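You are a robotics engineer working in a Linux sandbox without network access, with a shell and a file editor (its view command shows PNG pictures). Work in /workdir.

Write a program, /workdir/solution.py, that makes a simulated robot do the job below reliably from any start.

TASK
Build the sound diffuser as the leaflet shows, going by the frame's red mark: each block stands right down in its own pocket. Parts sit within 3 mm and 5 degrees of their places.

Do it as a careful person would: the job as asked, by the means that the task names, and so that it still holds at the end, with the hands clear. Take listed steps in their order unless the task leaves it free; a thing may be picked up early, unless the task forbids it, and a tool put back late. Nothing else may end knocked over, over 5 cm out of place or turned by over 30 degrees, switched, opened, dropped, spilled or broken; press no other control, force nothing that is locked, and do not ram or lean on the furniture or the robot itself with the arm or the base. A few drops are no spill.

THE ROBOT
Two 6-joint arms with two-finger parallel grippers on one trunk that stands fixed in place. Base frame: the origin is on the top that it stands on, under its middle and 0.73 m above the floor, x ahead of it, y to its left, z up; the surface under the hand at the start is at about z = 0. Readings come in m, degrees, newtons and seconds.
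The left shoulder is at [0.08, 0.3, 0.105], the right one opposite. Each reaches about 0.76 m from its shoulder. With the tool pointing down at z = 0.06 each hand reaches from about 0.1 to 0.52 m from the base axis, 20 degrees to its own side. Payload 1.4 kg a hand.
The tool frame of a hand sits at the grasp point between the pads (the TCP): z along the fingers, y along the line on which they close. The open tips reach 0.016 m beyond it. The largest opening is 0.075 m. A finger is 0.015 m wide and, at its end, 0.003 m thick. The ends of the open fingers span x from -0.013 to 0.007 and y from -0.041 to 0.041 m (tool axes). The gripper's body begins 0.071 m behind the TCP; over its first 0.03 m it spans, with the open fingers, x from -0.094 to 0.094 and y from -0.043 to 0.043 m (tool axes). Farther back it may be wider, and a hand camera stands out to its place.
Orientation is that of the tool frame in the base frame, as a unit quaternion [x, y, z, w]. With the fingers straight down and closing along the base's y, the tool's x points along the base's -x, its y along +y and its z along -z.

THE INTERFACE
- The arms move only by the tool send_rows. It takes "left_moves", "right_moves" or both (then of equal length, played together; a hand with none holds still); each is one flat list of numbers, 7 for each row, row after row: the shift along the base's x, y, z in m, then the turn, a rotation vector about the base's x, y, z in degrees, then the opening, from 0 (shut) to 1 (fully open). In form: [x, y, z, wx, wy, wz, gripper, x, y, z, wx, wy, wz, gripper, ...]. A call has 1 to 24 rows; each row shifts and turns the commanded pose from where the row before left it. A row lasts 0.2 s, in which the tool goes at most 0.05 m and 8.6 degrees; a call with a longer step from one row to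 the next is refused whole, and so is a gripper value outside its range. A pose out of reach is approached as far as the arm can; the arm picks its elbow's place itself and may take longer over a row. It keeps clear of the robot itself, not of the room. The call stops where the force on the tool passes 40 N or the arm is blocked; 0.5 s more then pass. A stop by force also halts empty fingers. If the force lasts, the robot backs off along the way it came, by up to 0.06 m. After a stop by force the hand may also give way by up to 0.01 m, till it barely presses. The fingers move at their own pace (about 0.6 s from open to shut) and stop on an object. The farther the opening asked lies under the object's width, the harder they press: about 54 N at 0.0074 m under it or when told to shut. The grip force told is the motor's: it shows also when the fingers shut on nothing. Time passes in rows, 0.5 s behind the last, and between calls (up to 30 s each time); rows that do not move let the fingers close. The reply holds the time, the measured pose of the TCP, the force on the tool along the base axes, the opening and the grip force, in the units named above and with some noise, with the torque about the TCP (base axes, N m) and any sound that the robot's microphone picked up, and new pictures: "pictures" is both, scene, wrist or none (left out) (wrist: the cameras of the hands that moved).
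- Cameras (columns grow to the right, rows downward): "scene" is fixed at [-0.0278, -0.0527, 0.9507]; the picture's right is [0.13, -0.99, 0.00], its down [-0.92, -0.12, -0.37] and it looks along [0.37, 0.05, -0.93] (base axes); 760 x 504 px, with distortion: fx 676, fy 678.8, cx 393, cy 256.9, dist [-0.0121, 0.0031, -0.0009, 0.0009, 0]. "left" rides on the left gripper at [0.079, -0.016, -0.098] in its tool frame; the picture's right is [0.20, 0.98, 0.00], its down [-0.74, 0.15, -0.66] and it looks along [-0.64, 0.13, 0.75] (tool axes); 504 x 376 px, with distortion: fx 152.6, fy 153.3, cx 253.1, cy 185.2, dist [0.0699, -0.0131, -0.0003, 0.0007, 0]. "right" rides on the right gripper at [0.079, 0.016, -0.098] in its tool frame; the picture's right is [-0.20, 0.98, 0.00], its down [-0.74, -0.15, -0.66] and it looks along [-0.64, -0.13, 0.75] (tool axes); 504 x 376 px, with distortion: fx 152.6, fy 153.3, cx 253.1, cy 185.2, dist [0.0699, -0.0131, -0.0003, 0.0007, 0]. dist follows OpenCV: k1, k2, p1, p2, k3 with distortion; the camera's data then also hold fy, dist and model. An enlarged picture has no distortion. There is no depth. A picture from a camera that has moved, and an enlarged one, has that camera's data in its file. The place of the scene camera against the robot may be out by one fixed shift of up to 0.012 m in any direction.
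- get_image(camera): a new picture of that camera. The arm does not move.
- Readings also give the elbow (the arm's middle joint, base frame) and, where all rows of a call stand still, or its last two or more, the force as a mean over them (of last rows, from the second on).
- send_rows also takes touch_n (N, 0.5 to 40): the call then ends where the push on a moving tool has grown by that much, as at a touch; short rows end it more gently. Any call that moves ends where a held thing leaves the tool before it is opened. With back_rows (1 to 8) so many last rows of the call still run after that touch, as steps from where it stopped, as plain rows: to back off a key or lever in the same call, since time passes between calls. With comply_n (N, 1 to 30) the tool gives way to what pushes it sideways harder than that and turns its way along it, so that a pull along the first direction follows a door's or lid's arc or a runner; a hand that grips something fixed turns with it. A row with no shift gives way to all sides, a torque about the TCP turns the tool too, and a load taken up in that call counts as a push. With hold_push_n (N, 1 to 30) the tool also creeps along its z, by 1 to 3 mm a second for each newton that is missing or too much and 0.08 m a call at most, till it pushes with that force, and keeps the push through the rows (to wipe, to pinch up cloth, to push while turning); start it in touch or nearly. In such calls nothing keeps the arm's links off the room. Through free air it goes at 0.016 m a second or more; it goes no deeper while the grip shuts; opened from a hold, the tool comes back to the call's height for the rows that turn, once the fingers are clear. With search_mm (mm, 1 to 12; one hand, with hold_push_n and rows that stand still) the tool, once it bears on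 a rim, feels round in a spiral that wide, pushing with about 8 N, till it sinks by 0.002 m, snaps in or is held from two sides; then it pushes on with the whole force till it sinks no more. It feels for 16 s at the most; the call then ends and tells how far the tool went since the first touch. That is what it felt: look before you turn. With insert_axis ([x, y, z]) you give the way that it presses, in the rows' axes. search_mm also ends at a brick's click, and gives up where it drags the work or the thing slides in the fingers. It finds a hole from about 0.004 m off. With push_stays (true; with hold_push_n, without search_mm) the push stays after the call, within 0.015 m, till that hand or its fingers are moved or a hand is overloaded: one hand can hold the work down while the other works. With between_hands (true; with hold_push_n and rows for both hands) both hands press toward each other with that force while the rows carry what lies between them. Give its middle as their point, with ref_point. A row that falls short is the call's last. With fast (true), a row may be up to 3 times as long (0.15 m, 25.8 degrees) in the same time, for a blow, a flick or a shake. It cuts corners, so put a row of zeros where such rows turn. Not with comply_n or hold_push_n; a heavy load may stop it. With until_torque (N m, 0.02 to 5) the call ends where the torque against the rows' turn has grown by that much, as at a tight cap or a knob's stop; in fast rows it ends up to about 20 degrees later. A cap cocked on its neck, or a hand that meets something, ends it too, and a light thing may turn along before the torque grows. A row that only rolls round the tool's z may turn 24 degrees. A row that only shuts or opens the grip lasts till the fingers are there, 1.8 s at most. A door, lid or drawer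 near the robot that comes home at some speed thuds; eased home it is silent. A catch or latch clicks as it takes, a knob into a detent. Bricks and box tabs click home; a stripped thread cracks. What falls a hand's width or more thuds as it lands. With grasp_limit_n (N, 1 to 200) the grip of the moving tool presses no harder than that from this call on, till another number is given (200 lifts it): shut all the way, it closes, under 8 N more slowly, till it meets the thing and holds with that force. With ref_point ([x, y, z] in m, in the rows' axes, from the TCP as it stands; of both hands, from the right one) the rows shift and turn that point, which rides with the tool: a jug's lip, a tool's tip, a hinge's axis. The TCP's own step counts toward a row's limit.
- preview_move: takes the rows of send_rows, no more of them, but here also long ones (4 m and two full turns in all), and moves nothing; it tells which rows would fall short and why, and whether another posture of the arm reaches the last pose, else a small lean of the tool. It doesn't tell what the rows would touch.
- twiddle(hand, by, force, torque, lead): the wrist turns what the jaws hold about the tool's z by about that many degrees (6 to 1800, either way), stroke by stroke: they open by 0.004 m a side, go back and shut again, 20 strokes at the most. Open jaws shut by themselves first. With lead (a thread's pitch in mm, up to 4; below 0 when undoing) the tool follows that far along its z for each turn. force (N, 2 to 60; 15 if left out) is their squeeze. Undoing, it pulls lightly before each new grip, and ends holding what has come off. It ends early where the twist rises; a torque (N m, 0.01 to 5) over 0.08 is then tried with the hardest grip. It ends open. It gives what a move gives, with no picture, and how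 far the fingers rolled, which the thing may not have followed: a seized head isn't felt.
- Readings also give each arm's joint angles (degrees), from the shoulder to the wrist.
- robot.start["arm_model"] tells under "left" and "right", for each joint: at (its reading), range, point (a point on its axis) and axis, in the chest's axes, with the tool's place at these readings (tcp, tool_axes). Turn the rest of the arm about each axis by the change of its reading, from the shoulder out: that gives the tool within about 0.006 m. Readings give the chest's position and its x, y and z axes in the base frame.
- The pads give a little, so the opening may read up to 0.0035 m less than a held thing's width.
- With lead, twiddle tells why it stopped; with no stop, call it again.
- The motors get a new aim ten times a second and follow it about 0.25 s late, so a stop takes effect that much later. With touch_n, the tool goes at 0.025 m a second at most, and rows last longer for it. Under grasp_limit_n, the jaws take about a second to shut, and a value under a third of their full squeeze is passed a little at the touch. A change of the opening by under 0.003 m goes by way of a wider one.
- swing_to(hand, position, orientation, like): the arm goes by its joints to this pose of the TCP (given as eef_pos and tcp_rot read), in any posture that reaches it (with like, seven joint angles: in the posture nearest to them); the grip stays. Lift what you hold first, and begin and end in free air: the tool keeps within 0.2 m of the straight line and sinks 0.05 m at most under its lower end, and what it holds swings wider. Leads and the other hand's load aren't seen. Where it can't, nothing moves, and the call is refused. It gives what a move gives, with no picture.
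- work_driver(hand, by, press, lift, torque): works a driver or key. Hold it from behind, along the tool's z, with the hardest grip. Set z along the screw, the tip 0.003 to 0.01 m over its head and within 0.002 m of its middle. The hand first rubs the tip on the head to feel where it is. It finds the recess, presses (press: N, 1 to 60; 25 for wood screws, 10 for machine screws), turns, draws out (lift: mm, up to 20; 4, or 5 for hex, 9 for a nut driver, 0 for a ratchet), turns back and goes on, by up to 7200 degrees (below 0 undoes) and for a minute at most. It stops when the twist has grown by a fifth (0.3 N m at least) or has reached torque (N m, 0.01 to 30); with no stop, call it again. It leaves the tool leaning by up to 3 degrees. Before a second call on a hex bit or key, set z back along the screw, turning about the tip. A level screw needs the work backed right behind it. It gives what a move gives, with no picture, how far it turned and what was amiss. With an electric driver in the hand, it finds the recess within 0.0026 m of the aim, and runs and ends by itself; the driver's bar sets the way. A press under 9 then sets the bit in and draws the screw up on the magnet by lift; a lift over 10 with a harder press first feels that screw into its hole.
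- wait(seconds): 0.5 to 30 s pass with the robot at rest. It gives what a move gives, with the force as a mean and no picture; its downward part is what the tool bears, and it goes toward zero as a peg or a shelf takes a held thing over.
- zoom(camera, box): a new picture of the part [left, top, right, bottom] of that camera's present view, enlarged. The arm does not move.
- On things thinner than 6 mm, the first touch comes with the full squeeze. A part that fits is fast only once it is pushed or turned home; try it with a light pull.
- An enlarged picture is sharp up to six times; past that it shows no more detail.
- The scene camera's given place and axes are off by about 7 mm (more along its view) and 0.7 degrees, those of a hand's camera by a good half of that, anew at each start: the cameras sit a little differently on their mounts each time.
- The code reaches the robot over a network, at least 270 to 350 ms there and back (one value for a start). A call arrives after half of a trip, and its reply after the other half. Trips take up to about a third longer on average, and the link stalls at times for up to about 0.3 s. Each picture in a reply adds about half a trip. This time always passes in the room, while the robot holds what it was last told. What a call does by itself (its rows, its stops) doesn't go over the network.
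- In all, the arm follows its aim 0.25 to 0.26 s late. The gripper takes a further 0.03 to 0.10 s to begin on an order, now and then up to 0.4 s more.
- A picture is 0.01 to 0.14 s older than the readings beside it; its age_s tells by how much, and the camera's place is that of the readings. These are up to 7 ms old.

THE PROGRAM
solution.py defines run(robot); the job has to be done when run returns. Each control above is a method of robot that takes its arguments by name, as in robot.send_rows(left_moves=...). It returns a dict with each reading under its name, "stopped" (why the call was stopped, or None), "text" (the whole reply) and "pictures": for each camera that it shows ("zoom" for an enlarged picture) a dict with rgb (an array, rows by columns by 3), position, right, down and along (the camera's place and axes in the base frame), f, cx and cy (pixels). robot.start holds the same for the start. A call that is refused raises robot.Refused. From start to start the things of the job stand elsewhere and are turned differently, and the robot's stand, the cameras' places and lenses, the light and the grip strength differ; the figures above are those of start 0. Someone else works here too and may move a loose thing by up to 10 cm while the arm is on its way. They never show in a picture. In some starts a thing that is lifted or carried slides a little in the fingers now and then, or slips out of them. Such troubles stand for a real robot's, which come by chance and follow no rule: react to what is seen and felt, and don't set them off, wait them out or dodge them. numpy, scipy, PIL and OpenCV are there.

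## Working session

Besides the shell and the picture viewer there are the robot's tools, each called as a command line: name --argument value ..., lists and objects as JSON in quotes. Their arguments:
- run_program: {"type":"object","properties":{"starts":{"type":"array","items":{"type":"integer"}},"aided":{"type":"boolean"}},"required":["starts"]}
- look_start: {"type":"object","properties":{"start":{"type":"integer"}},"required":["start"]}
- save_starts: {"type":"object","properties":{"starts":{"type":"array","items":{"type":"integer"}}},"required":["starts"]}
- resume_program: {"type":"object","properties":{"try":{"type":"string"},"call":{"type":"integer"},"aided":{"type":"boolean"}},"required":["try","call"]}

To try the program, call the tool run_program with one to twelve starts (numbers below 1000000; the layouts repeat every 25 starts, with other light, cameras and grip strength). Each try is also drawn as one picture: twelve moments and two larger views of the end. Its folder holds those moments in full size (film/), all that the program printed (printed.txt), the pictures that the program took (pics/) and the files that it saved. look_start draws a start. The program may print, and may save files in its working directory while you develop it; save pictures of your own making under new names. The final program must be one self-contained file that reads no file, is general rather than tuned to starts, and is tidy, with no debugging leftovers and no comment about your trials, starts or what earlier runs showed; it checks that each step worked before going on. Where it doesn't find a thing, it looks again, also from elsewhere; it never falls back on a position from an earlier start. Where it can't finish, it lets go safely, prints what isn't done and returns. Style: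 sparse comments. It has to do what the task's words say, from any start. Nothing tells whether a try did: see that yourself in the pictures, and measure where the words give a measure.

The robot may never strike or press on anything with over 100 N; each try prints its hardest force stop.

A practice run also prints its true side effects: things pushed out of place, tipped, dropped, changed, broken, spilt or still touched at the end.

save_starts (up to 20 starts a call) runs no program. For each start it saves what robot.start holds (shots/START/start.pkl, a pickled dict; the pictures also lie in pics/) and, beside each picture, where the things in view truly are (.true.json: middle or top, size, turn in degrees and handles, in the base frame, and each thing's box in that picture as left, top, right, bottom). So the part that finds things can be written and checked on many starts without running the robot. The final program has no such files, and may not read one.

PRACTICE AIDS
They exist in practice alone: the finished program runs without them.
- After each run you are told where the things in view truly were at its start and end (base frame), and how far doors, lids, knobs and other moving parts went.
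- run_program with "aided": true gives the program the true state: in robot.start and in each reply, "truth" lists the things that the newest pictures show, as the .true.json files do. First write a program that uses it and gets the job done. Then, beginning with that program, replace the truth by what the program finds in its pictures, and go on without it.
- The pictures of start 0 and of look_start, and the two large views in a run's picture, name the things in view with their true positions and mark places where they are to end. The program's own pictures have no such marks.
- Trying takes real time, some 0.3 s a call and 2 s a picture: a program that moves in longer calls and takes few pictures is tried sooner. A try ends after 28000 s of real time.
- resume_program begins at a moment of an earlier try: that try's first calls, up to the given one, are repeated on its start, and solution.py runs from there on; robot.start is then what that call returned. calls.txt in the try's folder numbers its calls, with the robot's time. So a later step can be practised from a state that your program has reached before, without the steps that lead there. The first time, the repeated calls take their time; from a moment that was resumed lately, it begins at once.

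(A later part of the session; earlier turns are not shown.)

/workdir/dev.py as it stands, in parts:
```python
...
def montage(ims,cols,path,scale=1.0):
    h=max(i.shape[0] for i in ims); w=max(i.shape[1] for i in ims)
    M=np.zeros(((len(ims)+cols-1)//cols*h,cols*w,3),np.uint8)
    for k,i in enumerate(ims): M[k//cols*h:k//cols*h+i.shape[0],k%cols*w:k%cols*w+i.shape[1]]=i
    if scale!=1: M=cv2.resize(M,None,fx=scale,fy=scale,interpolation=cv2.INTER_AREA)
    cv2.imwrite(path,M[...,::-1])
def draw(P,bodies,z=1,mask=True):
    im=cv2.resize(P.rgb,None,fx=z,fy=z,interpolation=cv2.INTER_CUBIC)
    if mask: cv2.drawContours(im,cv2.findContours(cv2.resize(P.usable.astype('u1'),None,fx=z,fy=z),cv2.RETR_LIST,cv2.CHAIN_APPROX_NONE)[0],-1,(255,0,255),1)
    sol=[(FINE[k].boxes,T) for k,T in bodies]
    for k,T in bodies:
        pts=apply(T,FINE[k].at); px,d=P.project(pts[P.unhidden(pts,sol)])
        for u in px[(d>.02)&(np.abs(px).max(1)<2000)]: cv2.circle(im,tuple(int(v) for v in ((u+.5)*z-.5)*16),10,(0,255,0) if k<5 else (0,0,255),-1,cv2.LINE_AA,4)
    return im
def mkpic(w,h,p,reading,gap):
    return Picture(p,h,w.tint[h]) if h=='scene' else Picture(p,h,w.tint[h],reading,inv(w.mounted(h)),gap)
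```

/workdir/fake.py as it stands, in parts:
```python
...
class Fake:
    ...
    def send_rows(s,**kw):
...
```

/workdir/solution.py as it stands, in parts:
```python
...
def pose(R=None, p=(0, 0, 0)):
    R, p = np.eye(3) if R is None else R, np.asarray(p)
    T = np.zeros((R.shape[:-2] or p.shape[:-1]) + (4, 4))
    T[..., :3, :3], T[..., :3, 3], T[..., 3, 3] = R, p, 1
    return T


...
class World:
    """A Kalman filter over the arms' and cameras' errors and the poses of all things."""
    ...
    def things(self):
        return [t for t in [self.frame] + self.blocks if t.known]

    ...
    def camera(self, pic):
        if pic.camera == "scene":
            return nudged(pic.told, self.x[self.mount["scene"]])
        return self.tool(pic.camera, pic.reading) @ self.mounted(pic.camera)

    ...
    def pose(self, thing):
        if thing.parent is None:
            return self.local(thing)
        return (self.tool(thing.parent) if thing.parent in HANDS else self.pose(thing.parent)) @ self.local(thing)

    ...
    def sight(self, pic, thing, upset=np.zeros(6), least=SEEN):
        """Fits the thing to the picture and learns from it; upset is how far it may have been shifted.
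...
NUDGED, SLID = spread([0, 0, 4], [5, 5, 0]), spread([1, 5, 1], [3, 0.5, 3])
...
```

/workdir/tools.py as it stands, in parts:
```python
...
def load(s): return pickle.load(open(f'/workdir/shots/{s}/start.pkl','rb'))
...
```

```bash
cd /workdir && cat runs/009_start5/log.txt | cut -c1-260
```

```text
      see fingers True 0.89 [-7.9, -1.8, 8.2] [0.4, 0.0, 0.1]
  #1 t3 l 8   tcp [297.0, 362.0, 271.0] lead [0.59, -0.54, 0.67, -0.29, 0.53, 0.32] F [-0.4, -1.2, 1.6] gap 0.075 
      see fingers True 0.95 [-2.1, 0.2, 0.5] [-0.0, -0.2, 0.1]
  #2 t5 r 8   tcp [294.0, -362.0, 271.0] lead [-0.17, 0.36, -0.18, 0.09, 0.06, -0.07] F [1.1, 0.9, 1.4] gap 0.075 
  #5 t15 l 31   tcp [274.0, -35.0, 300.0] lead [0.0, -0.21, 0.35, -0.29, 0.22, 0.37] F [0.7, -1.9, 2.1] gap 0.075 
  #6 look l f 305 drift [0.5, -0.3, -0.1]
      see frame True 0.95 [2.0, -1.4, 4.6] [-0.8, -0.2, 1.6]
  #7 t18 l 5   tcp [366.0, 81.0, 226.0] lead [0.31, -0.3, 0.34, 0.15, 0.42, 0.02] F [0.4, -2.1, 1.1] gap 0.075 
  #8 look l f 365 drift [0.5, -0.2, 0.2]
      see frame True 0.96 [-3.0, 2.6, -5.5] [1.3, -0.3, -0.1]
  #10 t27 l 32   tcp [221.0, 147.0, 262.0] lead [0.14, 0.26, -0.33, 0.19, -0.06, -0.14] F [-0.3, 0.3, 1.9] gap 0.075 
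  #11 look l f 294 drift [-0.8, -0.1, -0.6]
      see frame True 0.89 [-4.2, -4.8, -1.4] [-0.6, 0.5, -0.5]
  #12 t31 l 13   tcp [340.0, 329.0, 246.0] lead [0.16, 0.26, -0.24, 0.17, 0.17, -0.0] F [1.3, 0.9, 0.5] gap 0.075 
  #13 look l f 380 drift [-0.6, -1.0, -0.6]
      see frame None 0.89 [0.0, -0.0, -0.0] [0.0, 0.0, 0.0]
  #15 t41 l 39   tcp [469.0, 65.0, 288.0] lead [-0.2, 0.44, -0.56, 0.45, -0.11, -0.11] F [0.8, -0.4, 1.3] gap 0.075 
  #16 look l f 363 drift [-0.4, -1.0, -0.1]
      see frame True 0.95 [0.7, 0.5, 0.2] [0.2, -0.0, -0.0]
  #18 t49 l 26   tcp [79.0, 101.0, 316.0] lead [0.2, -0.24, 0.41, -0.21, 0.46, -0.34] F [1.2, 0.2, 0.4] gap 0.075 
  #19 look l f 320 drift [0.1, 0.9, -0.9]
      see frame True 0.91 [-2.8, -3.4, -1.6] [-0.2, 0.4, -0.3]
  #20 t53 l 11   tcp [297.0, 359.0, 271.0] lead [0.19, -0.12, -0.42, 0.24, 0.04, 0.16] F [-1.3, -0.6, -3.0] gap 0.075 
  #21 t58 r 19   tcp [389.0, -25.0, 269.0] lead [0.2, 0.2, 0.13, -0.0, 0.37, 0.1] F [1.9, 4.0, 2.8] gap 0.075 
  #22 look r f 295 drift [0.0, -1.7, -2.3]
      see frame True 0.97 [-11.5, 7.7, -3.0] [1.3, 2.5, -0.0]
  #24 t67 r 31   tcp [256.0, -79.0, 249.0] lead [-0.14, -0.03, 0.28, -0.26, -0.27, 0.01] F [0.0, 0.3, 0.3] gap 0.075 
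  #25 look r f 314 drift [1.3, 0.4, 0.7]
      see frame True 0.93 [-0.3, 9.7, 4.2] [0.8, -0.2, 0.8]
  #27 t77 r 37   tcp [306.0, -194.0, 270.0] lead [0.4, 0.19, -0.27, 0.3, 0.61, -0.0] F [-0.8, 0.2, -0.6] gap 0.075 
  #28 look r f 402 drift [1.4, -2.2, 0.2]
      see frame True 0.92 [3.3, -2.0, -1.7] [-0.3, -0.2, -0.2]
  #30 t84 r 26   tcp [65.0, -131.0, 251.0] lead [-0.3, -0.21, -0.04, -0.06, -0.51, -0.28] F [1.1, -0.3, -0.5] gap 0.075 
  #31 look r f 353 drift [0.4, 0.4, 0.3]
      see frame True 0.78 [-4.7, 1.7, -5.6] [-0.3, 0.7, 0.1]
  #32 t88 r 10   tcp [293.0, -376.0, 272.0] lead [-0.06, -0.2, 0.42, -0.29, -0.06, -0.03] F [-1.5, 1.8, -1.5] gap 0.075 
      see frame None 0.37 [-0.0, 0.0, 0.0] [0.0, 0.0, 0.0]
FOUND 16 leaflets [[535.0, 8.0], [471.0, 543.0]]
PICK left b2 [173.0, 93.0, 15.0] lean 0 q [-55.0, 1.0, 125.0, 54.0, -1.0, -44.0] cost 0.2 cpu 14
  #34 t101 l 11   tcp [168.0, 95.0, 94.0] lead [-0.37, 0.1, 0.24, -0.44, -0.26, -0.5] F [0.1, 0.1, 0.1] gap 0.055 
  #35 look l f 293 drift [0.3, -0.2, -0.1]
      see b2 True 0.82 [-2.3, 2.6, -5.0] [-0.2, 0.2, 1.3]
      see frame None 0.37 [0.0, -0.0, -0.0] [0.0, -0.0, 0.0]
      see b8 True 0.9 [8.5, 12.2, 2.6] [0.5, -0.3, -1.6]
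  #36 t103 l 3   tcp [164.0, 90.0, 61.0] lead [-0.54, 0.07, 0.16, -0.46, -0.23, -0.39] F [-1.6, 1.4, -0.7] gap 0.055 
  #37 look l f 550 drift [-0.9, -0.1, -0.2]
      see b2 True 0.82 [-0.7, 0.5, -1.2] [0.0, 0.4, -0.5]
  #38 t106 l 2 {'touch_n': 12}  tcp [165.0, 88.0, 41.0] lead [-0.14, 0.3, -0.06, -0.11, 0.26, -0.15] F [1.2, -2.1, 0.8] gap 0.055 
  #39 t107 l 1 {'touch_n': 12}  tcp [164.0, 88.0, 32.0] lead [0.0, -0.05, 0.43, -0.51, 0.27, 0.03] F [0.6, -0.6, 0.2] gap 0.055 
  #40 t108 l 2   tcp [164.0, 88.0, 32.0] lead [-0.28, -0.05, 0.29, -0.34, -0.05, -0.15] F [-0.9, -0.1, 1.5] gap 0.0412 
INSERT (0, 1) q [-33.0, 41.0, 65.0, 74.0, -1.0, -34.0] cost 1.7
  #41 t112 l 13   tcp [393.0, 53.0, 89.0] lead [0.13, 0.35, -0.51, 0.26, 0.05, -0.13] F [-0.3, -0.3, 0.4] gap 0.0412 foot [2.12, 4.66, 36.94] tilt [-0.4, 0.1] yaw -0.2
  #42 look l f 382 drift [0.1, 0.0, -0.2]
      see b2 True 0.85 [1.5, -0.0, -0.5] [0.3, 1.8, 0.2]
      see frame True 0.96 [-1.6, 1.4, 0.9] [-0.0, 0.3, 0.0]
    => foot [4.11, 3.34, 34.78] tilt [1.3, -0.2] yaw -0.2 held [-6.2, -0.1, 17.6]
  #43 t114 l 1   tcp [391.0, 55.0, 75.0] lead [-0.02, -0.28, -0.29, 0.04, -0.14, -0.07] F [4.4, -3.7, 1.0] gap 0.0412 foot [2.3, 5.89, 22.54] tilt [0.7, -0.3] yaw 0.2
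  #44 t115 l 1   tcp [390.0, 55.0, 75.0] lead [-0.07, -0.33, -0.18, -0.11, -0.27, -0.12] F [0.2, -1.3, -0.2] gap 0.0412 foot [2.45, 5.15, 21.93] tilt [0.1, 0.1] yaw -0.1
  #45 look l f 382 drift [0.2, 0.3, 0.1]
      see b2 True 0.88 [-0.2, 0.0, -0.1] [0.1, -2.5, 0.1]
      see frame True 0.95 [-0.6, -0.0, 1.0] [0.0, 0.2, 0.1]
    => foot [2.97, 5.91, 21.71] tilt [-2.5, 0.1] yaw 0.1 held [-6.0, -0.1, 17.7]
  #46 t117 l 1   tcp [392.0, 54.0, 75.0] lead [0.16, -0.08, 0.12, -0.26, 0.27, -0.12] F [-3.8, 2.3, -2.8] gap 0.0412 foot [3.43, 4.49, 22.31] tilt [-0.6, -0.3] yaw -0.4
  #47 t118 l 1   tcp [393.0, 54.0, 75.0] lead [0.12, -0.26, 0.69, -0.53, 0.2, -0.15] F [0.6, -1.0, 0.3] gap 0.0412 foot [3.8, 4.47, 21.5] tilt [-0.1, 0.1] yaw -0.0
  #48 t119 l 1   tcp [391.0, 55.0, 70.0] lead [0.11, -0.27, 0.21, -0.14, 0.1, -0.15] F [3.4, -1.9, 1.3] gap 0.0412 foot [2.35, 5.04, 17.38] tilt [0.1, 0.0] yaw -0.0
  #49 t120 l 1   tcp [391.0, 55.0, 68.0] lead [0.15, -0.25, 0.1, -0.23, 0.1, -0.1] F [1.6, -1.3, -0.2] gap 0.0412 foot [1.89, 5.31, 15.17] tilt [0.1, -0.1] yaw -0.0
  #50 t121 l 1   tcp [392.0, 55.0, 68.0] lead [0.15, -0.46, 0.57, -0.65, 0.11, -0.09] F [-0.2, -0.5, -0.2] gap 0.0412 foot [2.69, 5.11, 14.77] tilt [0.1, -0.1] yaw -0.0
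  #51 look l f 388 drift [0.1, -0.0, -0.2]
      see b2 True 0.9 [0.0, -0.0, -0.0] [-0.1, -0.1, -0.0]
      see frame True 0.94 [-0.7, -0.1, 0.4] [-0.1, 0.1, -0.0]
    => foot [3.19, 5.05, 14.79] tilt [-0.0, 0.1] yaw 0.2 held [-6.0, -0.1, 17.7]
  #52 t123 l 2 {'touch_n': 8} stopped in row 2 (left hand): the force on the tool changed by as much as was asked; the commanded pose now lies on the row's line, as far along as the tool got tcp [391.0, 54.0, 64.0] lead [0.17, 0.25, 2.56, -2.82, 0.1, 0.13] F [
  #53 look l f 390 drift [0.3, 0.3, -0.2]
      see b2 True 0.88 [0.0, 0.0, 0.0] [0.0, 0.1, 0.0]
      see frame True 0.93 [-0.5, -0.2, 0.1] [0.0, 0.0, -0.0]
    => foot [3.17, 5.09, 10.63] tilt [-0.3, 0.2] yaw 0.2 held [-6.1, -0.1, 17.7]
  #54 t125 l 2   tcp [394.0, 55.0, 84.0] lead [-0.28, -0.52, 0.72, -0.16, -0.11, -0.06] F [1.9, -0.8, 0.1] gap 0.0412 foot [5.0, 5.14, 31.25] tilt [-0.0, 0.0] yaw 0.1
  #55 t126 l 1   tcp [390.0, 54.0, 76.0] lead [-0.17, -0.99, 0.84, -0.38, -0.09, 0.09] F [4.5, -1.8, -0.3] gap 0.0412 foot [1.58, 4.95, 23.09] tilt [0.4, -0.3] yaw 0.0
  #56 t128 l 1   tcp [392.0, 55.0, 75.0] lead [-0.17, -0.98, 0.83, -0.29, -0.05, 0.14] F [1.8, -0.6, 0.5] gap 0.0412 foot [3.17, 4.92, 21.68] tilt [-0.1, 0.0] yaw -0.0
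  #57 look l f 390 drift [-0.3, 0.4, -0.3]
      see b2 True 0.89 [-0.0, 0.0, -0.0] [-0.0, 0.0, 0.0]
      see frame True 0.94 [-0.9, -0.2, 0.4] [0.0, 0.1, -0.0]
    => foot [3.28, 5.27, 21.23] tilt [-0.3, 0.1] yaw 0.0 held [-6.1, -0.1, 17.7]
  #58 t129 l 1   tcp [392.0, 55.0, 74.0] lead [-0.19, -0.76, 0.84, -0.39, 0.01, -0.13] F [-0.6, 0.2, 0.1] gap 0.0412 foot [3.1, 5.3, 21.11] tilt [-0.1, -0.1] yaw -0.3
  #59 t130 l 1   tcp [391.0, 54.0, 73.0] lead [-0.07, -0.66, 0.81, -0.42, 0.11, 0.04] F [3.0, -2.6, 0.2] gap 0.0412 foot [2.32, 4.64, 19.71] tilt [-0.1, -0.1] yaw 0.0
  #60 t131 l 1   tcp [391.0, 55.0, 70.0] lead [-0.09, -0.56, 0.52, -0.19, 0.21, 0.07] F [1.3, -1.0, 0.4] gap 0.0412 foot [2.99, 5.54, 17.12] tilt [-0.1, -0.1] yaw 0.0
  #61 t132 l 1   tcp [391.0, 55.0, 68.0] lead [-0.21, -0.47, 0.3, -0.24, 0.03, 0.0] F [-3.8, 2.4, -1.8] gap 0.0412 foot [1.95, 5.88, 15.0] tilt [0.2, 0.1] yaw 0.0
  #62 t134 l 1   tcp [392.0, 54.0, 67.0] lead [-0.13, -0.53, 0.36, -0.09, -0.07, -0.1] F [-3.4, 2.0, -1.7] gap 0.0412 foot [3.11, 3.89, 14.02] tilt [-0.1, 0.2] yaw -0.2
  #63 t135 l 1   tcp [391.0, 54.0, 66.0] lead [-0.16, -0.46, 0.01, 0.33, -0.32, -0.07] F [-1.1, 0.0, -0.4] gap 0.0412 foot [2.78, 4.24, 13.22] tilt [-0.0, 0.3] yaw 0.0
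  #64 t136 l 1   tcp [390.0, 55.0, 66.0] lead [-0.13, -0.2, -0.64, 0.51, -0.25, 0.01] F [-4.6, 2.5, -2.3] gap 0.0412 foot [1.24, 6.01, 13.4] tilt [0.1, -0.2] yaw 0.0
  #65 t137 l 1   tcp [392.0, 54.0, 69.0] lead [-0.1, -0.24, -0.18, 0.28, -0.19, 0.09] F [-5.0, 3.3, -2.0] gap 0.0412 foot [3.65, 4.47, 15.83] tilt [-0.2, 0.1] yaw -0.0
  #66 look l f 386 drift [1.3, 1.1, 0.1]
      see b2 True 0.86 [0.0, -0.0, -0.0] [-0.1, -0.0, -0.1]
      see frame True 0.94 [-0.6, 0.5, 0.3] [-0.0, 0.2, -0.0]
    => foot [4.84, 4.86, 16.15] tilt [-0.6, 0.2] yaw 0.0 held [-6.1, -0.1, 17.7]
  #67 t140 l 2 {'touch_n': 8} stopped in row 2 (left hand): the force on the tool changed by as much as was asked; the commanded pose now lies on the row's line, as far along as the tool got tcp [390.0, 55.0, 62.0] lead [-0.22, 0.44, 1.59, -1.69, 0.08, 0.06] F
  #68 look l f 391 drift [0.2, 0.1, 0.1]
      see b2 True 0.87 [0.2, 0.0, 0.1] [0.1, 2.4, 0.1]
      see frame True 0.93 [-0.7, -0.4, 0.1] [0.0, 0.1, -0.1]
    => foot [2.43, 6.37, 9.29] tilt [2.0, -0.0] yaw 0.1 held [-6.3, -0.1, 17.6]
  #69 t142 l 2   tcp [392.0, 55.0, 78.0] lead [-0.3, -1.44, 0.8, -0.25, -0.39, -0.45] F [-4.1, 2.1, -2.3] gap 0.0412 foot [4.02, 5.38, 25.18] tilt [1.0, -0.2] yaw -0.1
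  #70 t143 l 1   tcp [390.0, 54.0, 82.0] lead [-0.26, -1.13, 1.19, -0.59, -0.36, -0.39] F [1.5, -0.5, 0.2] gap 0.0412 foot [2.87, 4.55, 29.57] tilt [-0.4, 0.2] yaw -0.1
  #71 t144 l 1   tcp [390.0, 54.0, 74.0] lead [-0.22, -0.8, 0.64, -0.11, -0.38, -0.36] F [0.7, -0.7, 0.6] gap 0.0412 foot [2.68, 4.75, 21.57] tilt [-0.2, 0.2] yaw -0.1
  #72 look l f 382 drift [-0.3, 0.2, -0.3]
      see b2 True 0.88 [-0.2, 0.0, -0.1] [-0.1, -2.4, -0.0]
      see frame True 0.95 [-0.7, -0.7, 0.1] [0.0, 0.0, -0.1]
    => foot [2.95, 5.2, 21.23] tilt [-2.7, 0.3] yaw -0.1 held [-6.1, -0.1, 17.7]
  #73 t146 l 1   tcp [390.0, 54.0, 75.0] lead [0.14, -0.27, 0.48, -0.2, 0.12, -0.03] F [-1.1, 1.7, -0.5] gap 0.0412 foot [2.0, 4.39, 22.33] tilt [-0.5, -0.3] yaw -0.1
  #74 t147 l 1   tcp [392.0, 55.0, 74.0] lead [0.15, -0.35, 0.86, -0.45, 0.26, 0.08] F [-1.5, -0.1, -0.3] gap 0.0412 foot [3.33, 5.07, 21.32] tilt [-0.2, -0.1] yaw 0.0
  #75 t148 l 1   tcp [392.0, 54.0, 72.0] lead [0.13, -0.59, 1.25, -0.58, 0.25, 0.14] F [0.1, -1.5, 0.4] gap 0.0412 foot [3.6, 4.61, 19.21] tilt [-0.1, 0.0] yaw 0.0
  #76 t149 l 1   tcp [391.0, 55.0, 68.0] lead [0.07, -0.85, 1.19, -0.6, 0.15, 0.04] F [0.9, -0.1, -1.3] gap 0.0412 foot [2.4, 5.57, 15.28] tilt [0.3, -0.1] yaw -0.1
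  #77 t150 l 1   tcp [391.0, 54.0, 68.0] lead [0.05, -1.07, 1.61, -0.87, 0.08, 0.1] F [0.8, -0.5, 0.0] gap 0.0412 foot [3.04, 4.71, 14.5] tilt [0.1, 0.0] yaw 0.0
  #78 look l f 391 drift [-0.1, 0.2, 0.1]
      see b2 True 0.9 [0.2, -0.0, 0.1] [0.0, 2.5, -0.0]
      see frame True 0.94 [-0.3, 0.3, 0.5] [-0.1, 0.1, 0.0]
    => foot [2.23, 3.74, 14.46] tilt [2.4, 0.0] yaw -0.1 held [-6.3, -0.1, 17.6]
  #79 t153 l 2 {'touch_n': 8}  tcp [388.0, 54.0, 62.0] lead [-0.05, 0.93, 1.31, -1.25, -0.74, -0.16] F [1.0, 0.3, 5.5] gap 0.0412 foot [1.4, 3.3, 9.64] tilt [-0.6, 1.3] yaw -0.2
  #80 look l f 390 drift [-0.1, -0.3, -0.4]
      see b2 True 0.91 [-0.3, -0.0, -0.0] [-0.0, -2.4, 0.1]
      see frame True 0.93 [-0.8, -0.6, -0.3] [-0.1, 0.0, -0.3]
    => foot [2.09, 4.22, 9.87] tilt [-3.0, 1.4] yaw 0.3 held [-6.1, -0.1, 17.6]
  #81 t155 l 2   tcp [392.0, 56.0, 73.0] lead [0.01, -0.43, 0.61, -0.14, -0.19, 0.19] F [-4.8, 3.1, -0.6] gap 0.0412 foot [2.94, 7.0, 19.48] tilt [0.5, -1.1] yaw 0.1
  #82 t156 l 1   tcp [392.0, 55.0, 75.0] lead [0.04, -1.31, 1.19, -0.47, 0.28, 0.04] F [1.6, -1.5, 0.7] gap 0.0412 foot [3.63, 6.36, 21.91] tilt [0.2, -0.7] yaw -0.2
  #83 t157 l 1   tcp [390.0, 54.0, 75.0] lead [0.14, -0.79, 0.31, 0.03, 0.15, -0.17] F [3.5, -2.2, 1.0] gap 0.0412 foot [1.29, 4.8, 21.71] tilt [-0.1, 0.2] yaw -0.3
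  #84 look l f 397 drift [0.1, 0.1, -0.3]
      see b2 True 0.9 [0.0, 0.0, -0.0] [-0.1, -0.0, -0.1]
      see frame True 0.96 [0.0, -0.1, 0.4] [0.0, 0.0, 0.1]
    => foot [0.93, 3.92, 20.69] tilt [-0.1, 0.4] yaw -0.7 held [-6.1, -0.1, 17.7]
  #85 t159 l 1   tcp [391.0, 54.0, 76.0] lead [0.09, -0.51, 0.68, -0.33, -0.03, -0.22] F [3.3, -1.7, 0.6] gap 0.0412 foot [2.67, 4.6, 22.56] tilt [-0.2, 0.2] yaw -0.1
  #86 t160 l 1   tcp [391.0, 54.0, 74.0] lead [0.11, -0.33, 0.43, -0.05, -0.31, -0.38] F [-1.3, 0.5, -1.0] gap 0.0412 foot [2.53, 4.03, 20.75] tilt [-0.1, 0.4] yaw -0.2
  #87 t161 l 1   tcp [391.0, 55.0, 73.0] lead [0.03, -0.39, 0.69, -0.26, -0.46, -0.41] F [-0.5, 0.4, -0.3] gap 0.0412 foot [2.9, 4.99, 19.54] tilt [0.0, 0.1] yaw -0.0
  #88 t162 l 1   tcp [392.0, 55.0, 70.0] lead [0.08, -0.6, 0.99, -0.47, -0.01, -0.32] F [-0.8, 0.6, -0.1] gap 0.0412 foot [3.56, 6.01, 17.23] tilt [-0.2, -0.4] yaw -0.0
  #89 t163 l 1   tcp [392.0, 54.0, 67.0] lead [0.09, -0.92, 1.18, -0.47, 0.03, -0.26] F [4.5, -2.5, 0.7] gap 0.0412 foot [3.29, 4.82, 13.72] tilt [0.0, -0.1] yaw -0.0
  #90 t164 l 1   tcp [391.0, 55.0, 67.0] lead [-0.0, -1.19, 1.47, -0.71, 0.02, -0.41] F [3.2, -0.7, 0.1] gap 0.0412 foot [3.05, 5.71, 13.62] tilt [0.2, -0.1] yaw -0.1
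  #91 t165 l 1   tcp [391.0, 55.0, 65.0] lead [-0.06, -1.22, 1.01, -0.46, 0.0, -0.53] F [3.0, -2.6, -0.2] gap 0.0412 foot [2.2, 5.91, 12.22] tilt [0.2, -0.1] yaw -0.1
  #92 t166 l 1   tcp [392.0, 54.0, 69.0] lead [-0.09, -0.81, 0.68, -0.03, -0.1, -0.29] F [2.8, -1.4, 0.1] gap 0.0412 foot [3.56, 4.26, 15.51] tilt [-0.4, 0.4] yaw 0.2
  #93 look l f 388 drift [-0.1, 0.6, -0.4]
      see b2 True 0.87 [0.0, 0.0, -0.0] [0.0, -0.1, -0.0]
      see frame True 0.95 [-0.5, 0.2, 0.5] [-0.1, 0.1, -0.1]
    => foot [3.79, 4.74, 15.22] tilt [-0.5, 0.2] yaw 0.4 held [-6.1, -0.1, 17.7]
  #94 t169 l 2 {'touch_n': 8} stopped in row 2 (left hand): the force on the tool changed by as much as was asked; the commanded pose now lies on the row's line, as far along as the tool got tcp [390.0, 55.0, 64.0] lead [-0.12, 0.41, 1.88, -1.82, 0.05, -0.1] F
  #95 look l f 391 drift [0.2, 0.0, -0.1]
      see b2 True 0.87 [0.3, 0.1, 0.0] [0.2, 2.5, 0.1]
      see frame True 0.94 [-0.3, -0.2, 0.1] [-0.1, 0.0, -0.1]
    => foot [2.09, 5.94, 11.28] tilt [1.7, 0.1] yaw 0.4 held [-6.4, -0.1, 17.7]
  #96 t171 l 2   tcp [390.0, 54.0, 79.0] lead [-0.16, -0.83, 0.1, 0.04, -0.33, 0.14] F [4.3, -2.7, 0.9] gap 0.0412 foot [2.52, 5.07, 26.59] tilt [0.8, -0.2] yaw 0.2
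!! Trouble in insert the block does not go in
Traceback (most recent call last):
  File "solution.py", line 1541, in run
    try: _run(spy)
         ~~~~^^^^^
  File "solution.py", line 1475, in run
    Job(robot).work()
    ~~~~~~~~~~~~~~~^^
  File "solution.py", line 1469, in work
    self.insert(hand, block, end)
    ~~~~~~~~~~~^^^^^^^^^^^^^^^^^^
  File "solution.py", line 1487, in g
    try: r = f(self, *a, **k)
             ~^^^^^^^^^^^^^^^
  File "solution.py", line 1448, in insert
    raise Trouble("the block does not go in")
<run_path>.Trouble: the block does not go in
```

```bash
cd /workdir && ls -l --time-style=full-iso runs/009_start5/pics | awk '{print $7,$9}' | grep png | head -40 | tr '\n' ' '; echo; ls -ld --time-style=full-iso runs/007_*/{solution.py,log.pkl} | awk '{print $7,$9}'; cat >> dev.py <<'E'
def load_run(name):
    st,L=pickle.load(open(f'/workdir/runs/{name}/log.pkl','rb'))
    return st,L
def restore(st,snap):
    w=World(st); w.x=snap['x'].copy(); w.P=snap['P'].astype(float); w.P=(w.P+w.P.T)/2; w.leaflets=snap['leaflets']; w.zones=snap['zones']; w.reading=dict(snap['reading']); w.sightings=dict(snap['sightings'])
    for t,(T,par,known,pocket) in zip([w.frame]+w.blocks,snap['things']):
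        t.T,t.parent,t.known,t.pocket=T,w.frame if par=='frame' else par,known,pocket
    return w
def rawpic(L,n):
    p=dict([l for l in L if l[0]=='call' and l[1]==n][0][4]['pic']); p['rgb']=cv2.imdecode(p['rgb'],1); return p
def at_look(st,L,n):
    l=[l for l in L if l[0]=='look' and l[1]==n][0]; w=restore(st,l[3]); P=mkpic(w,l[2],rawpic(L,n),w.reading[l[2]],l[4]); P.T=w.camera(P); return w,P
def bodies(w): return [(t.kind,w.pose(t)) for t in w.things()]
E
cat > t20.py <<'E'
exec(open('dev.py').read())
st,L=load_run('009_start5'); ims=[]
for n in (42,45):
    w,P=at_look(st,L,n); w.sight(P,w.blocks[2],SLID); w.sight(P,w.frame,NUDGED); print(P.size)
    ims.append(draw(P,bodies(w),3)[300:1100,350:1150])
montage(ims,2,'tmp/a.png')
E
python3 t20.py
```

```text
00:00:00.000000000 000_left.png 00:00:00.000000000 000_right.png 00:00:00.000000000 000_scene.png 00:00:00.000000000 004_scene.png 00:00:00.000000000 008_zoom.png 00:00:00.000000000 011_zoom.png 00:00:00.000000000 015_zoom.png 00:00:00.000000000 018_zoom.png 00:00:00.000000000 022_zoom.png 00:00:00.000000000 026_zoom.png 00:00:00.000000000 030_zoom.png 00:00:00.000000000 035_zoom.png 00:00:00.000000000 039_zoom.png 00:00:00.000000000 043_zoom.png 00:00:00.000000000 045_scene.png 00:00:00.000000000 048_zoom.png 00:00:00.000000000 050_zoom.png 00:00:00.000000000 056_zoom.png 00:00:00.000000000 060_zoom.png 00:00:00.000000000 067_zoom.png 00:00:00.000000000 069_zoom.png 00:00:00.000000000 074_zoom.png 00:00:00.000000000 084_zoom.png 00:00:00.000000000 086_zoom.png 00:00:00.000000000 091_zoom.png 00:00:00.000000000 098_zoom.png 00:00:00.000000000 100_zoom.png 00:00:00.000000000 104_zoom.png 00:00:00.000000000 114_zoom.png 00:00:00.000000000 117_zoom.png 
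16:33:40.556727790 runs/007_start0/log.pkl
16:32:33.408788796 runs/007_start0/solution.py
16:33:20.205128328 runs/007_start12/log.pkl
16:32:12.021612387 runs/007_start12/solution.py
16:33:37.389966805 runs/007_start18/log.pkl
16:32:29.244724381 runs/007_start18/solution.py
16:33:21.755262318 runs/007_start20/log.pkl
16:32:12.328206683 runs/007_start20/solution.py
16:33:18.244726723 runs/007_start3/log.pkl
16:32:09.736434591 runs/007_start3/solution.py
16:33:48.332728161 runs/007_start34/log.pkl
16:32:34.070250832 runs/007_start34/solution.py
16:33:38.556727694 runs/007_start40/log.pkl
16:32:30.439444561 runs/007_start40/solution.py
16:33:27.444727163 runs/007_start7/log.pkl
16:32:10.485656058 runs/007_start7/solution.py
[504 376]
[504 376]
```

View /workdir/tmp/a.png

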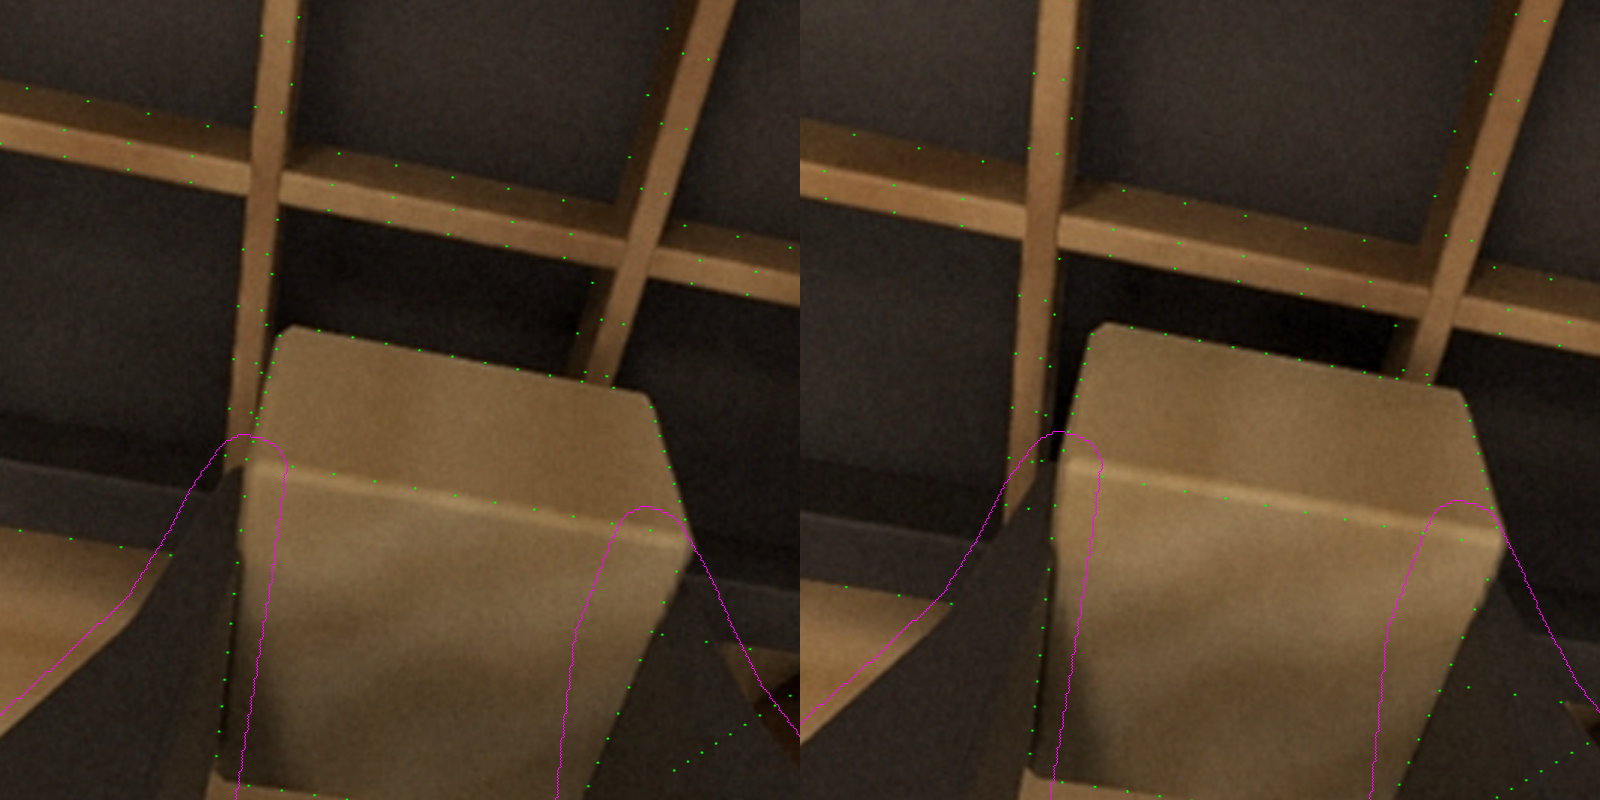

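```bash
cd /workdir && sed -n '50,64p' runs/009_start5/calls.txt | cut -c1-200; cat > src/p6.py <<'E'

import pickle,time
def run(robot):
    OUT=[]; t=time.time()
    def rec(tag,r): OUT.append((tag,{k:v for k,v in r.items() if k!='pictures'}))
    g=.4
    def mv(d,n=1,rest=0,**k):
        rec(('mv',d,n,rest,k),robot.send_rows(left_moves=[*(np.array(d)/1000/n).tolist(),0,0,0,g]*n+[0,0,0,0,0,0,g]*rest,**k))
    def wait(n,s=.5):
        for _ in range(n): rec(('wait',s),robot.wait(seconds=s))
    wait(6); mv([0,0,20],2); wait(8)
    for ax in (0,1):
        for s in (1,1,1,1,-1,-1,-1,-1):
            d=[0,0,0]; d[ax]=.6*s; mv(d); wait(2)
    for k in range(4):
        mv([0,0,-4]); wait(2)
    mv([0,0,16],2,4); wait(2)
    for k in range(4):
        mv([0,0,-4],4); wait(2)
    mv([0,0,16],2,4); wait(2)
    mv([0,0,-16],16); wait(3)
    print(time.time()-t,list(robot.start))
    pickle.dump(OUT,open('log.pkl','wb'))
E
cat src/kin.py src/p6.py > solution.py
```

```text
50 120.9 s send_rows
51 121.3 s zoom
52 123.3 s send_rows
53 123.7 s zoom
54 125.3 s send_rows
55 126.4 s send_rows
56 127.5 s send_rows
57 127.8 s zoom
58 129.3 s send_rows
59 130.4 s send_rows
60 131.4 s send_rows
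61 132.5 s send_rows
62 133.6 s send_rows
63 134.7 s send_rows
64 135.8 s send_rows
```

resume_program --try "009_start5" --call 42

```text
start 5: the program ran to its end; ended at 244 s after 97 calls; force stops 0; side effects: diffuser cream is still touched; picture: runs/010_start5/film.png
truly, at the start (base frame, m): diffuser frame middle [0.322, 0.035, 0.016], turned -89.0 degrees; short block middle [0.112, -0.081, 0.015], turned -104.0 degrees; short block middle [0.166, 0.098, 0.015], turned -10.0 degrees; short block middle [0.449, 0.298, 0.015], turned 163.0 degrees; short block middle [0.39, 0.211, 0.015], turned -73.0 degrees; medium block middle [0.378, -0.161, 0.028], turned -77.0 degrees; medium block middle [0.305, -0.118, 0.028], turned -97.0 degrees; medium block middle [0.184, 0.312, 0.028], turned -167.0 degrees; medium block middle [0.253, -0.255, 0.028], turned -104.0 degrees; long block middle [0.466, -0.158, 0.04], turned 49.0 degrees; long block middle [0.315, 0.213, 0.04], turned -89.0 degrees; long block middle [0.289, 0.299, 0.04], turned -116.0 degrees; long block middle [0.4, -0.241, 0.04], turned -155.0 degrees; extra long block middle [0.473, -0.231, 0.053], turned -59.0 degrees; extra long block middle [0.152, -0.194, 0.053], turned -95.0 degrees; extra long block middle [0.475, 0.158, 0.053], turned -30.0 degrees
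truly, at the end (base frame, m): diffuser frame middle [0.322, 0.035, 0.016], turned -89.0 degrees; short block middle [0.112, -0.081, 0.015], turned -104.0 degrees; short block middle [0.396, 0.064, 0.075], turned 1.0 degrees; short block middle [0.449, 0.298, 0.015], turned 163.0 degrees; short block middle [0.39, 0.211, 0.015], turned -73.0 degrees; medium block middle [0.378, -0.161, 0.028], turned -77.0 degrees; medium block middle [0.305, -0.118, 0.028], turned -97.0 degrees; medium block middle [0.184, 0.312, 0.028], turned -167.0 degrees; medium block middle [0.253, -0.255, 0.028], turned -104.0 degrees; long block middle [0.466, -0.158, 0.04], turned 49.0 degrees; long block middle [0.315, 0.213, 0.04], turned -89.0 degrees; long block middle [0.289, 0.299, 0.04], turned -116.0 degrees; long block middle [0.4, -0.241, 0.04], turned -155.0 degrees; extra long block middle [0.473, -0.231, 0.053], turned -59.0 degrees; extra long block middle [0.152, -0.194, 0.053], turned -95.0 degrees; extra long block middle [0.475, 0.158, 0.053], turned -30.0 degrees
187.31047749519348 ['stopped', 'text', 'time', 'left_eef_pos', 'left_tcp_rot', 'left_ft_force', 'left_ft_torque', 'left_finger_gap', 'left_gripper_force', 'left_joint angles', 'left_elbow', 'right_eef_pos', 'right_tcp_rot', 'right_ft_force', 'right_ft_torque', 'right_finger_gap', 'right_gripper_force', 'right_joint angles', 'right_elbow', 'chest position', 'chest axes', '2.51 times; it has an f, cx and cy of its own', 'pictures', 'arm_model']
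```

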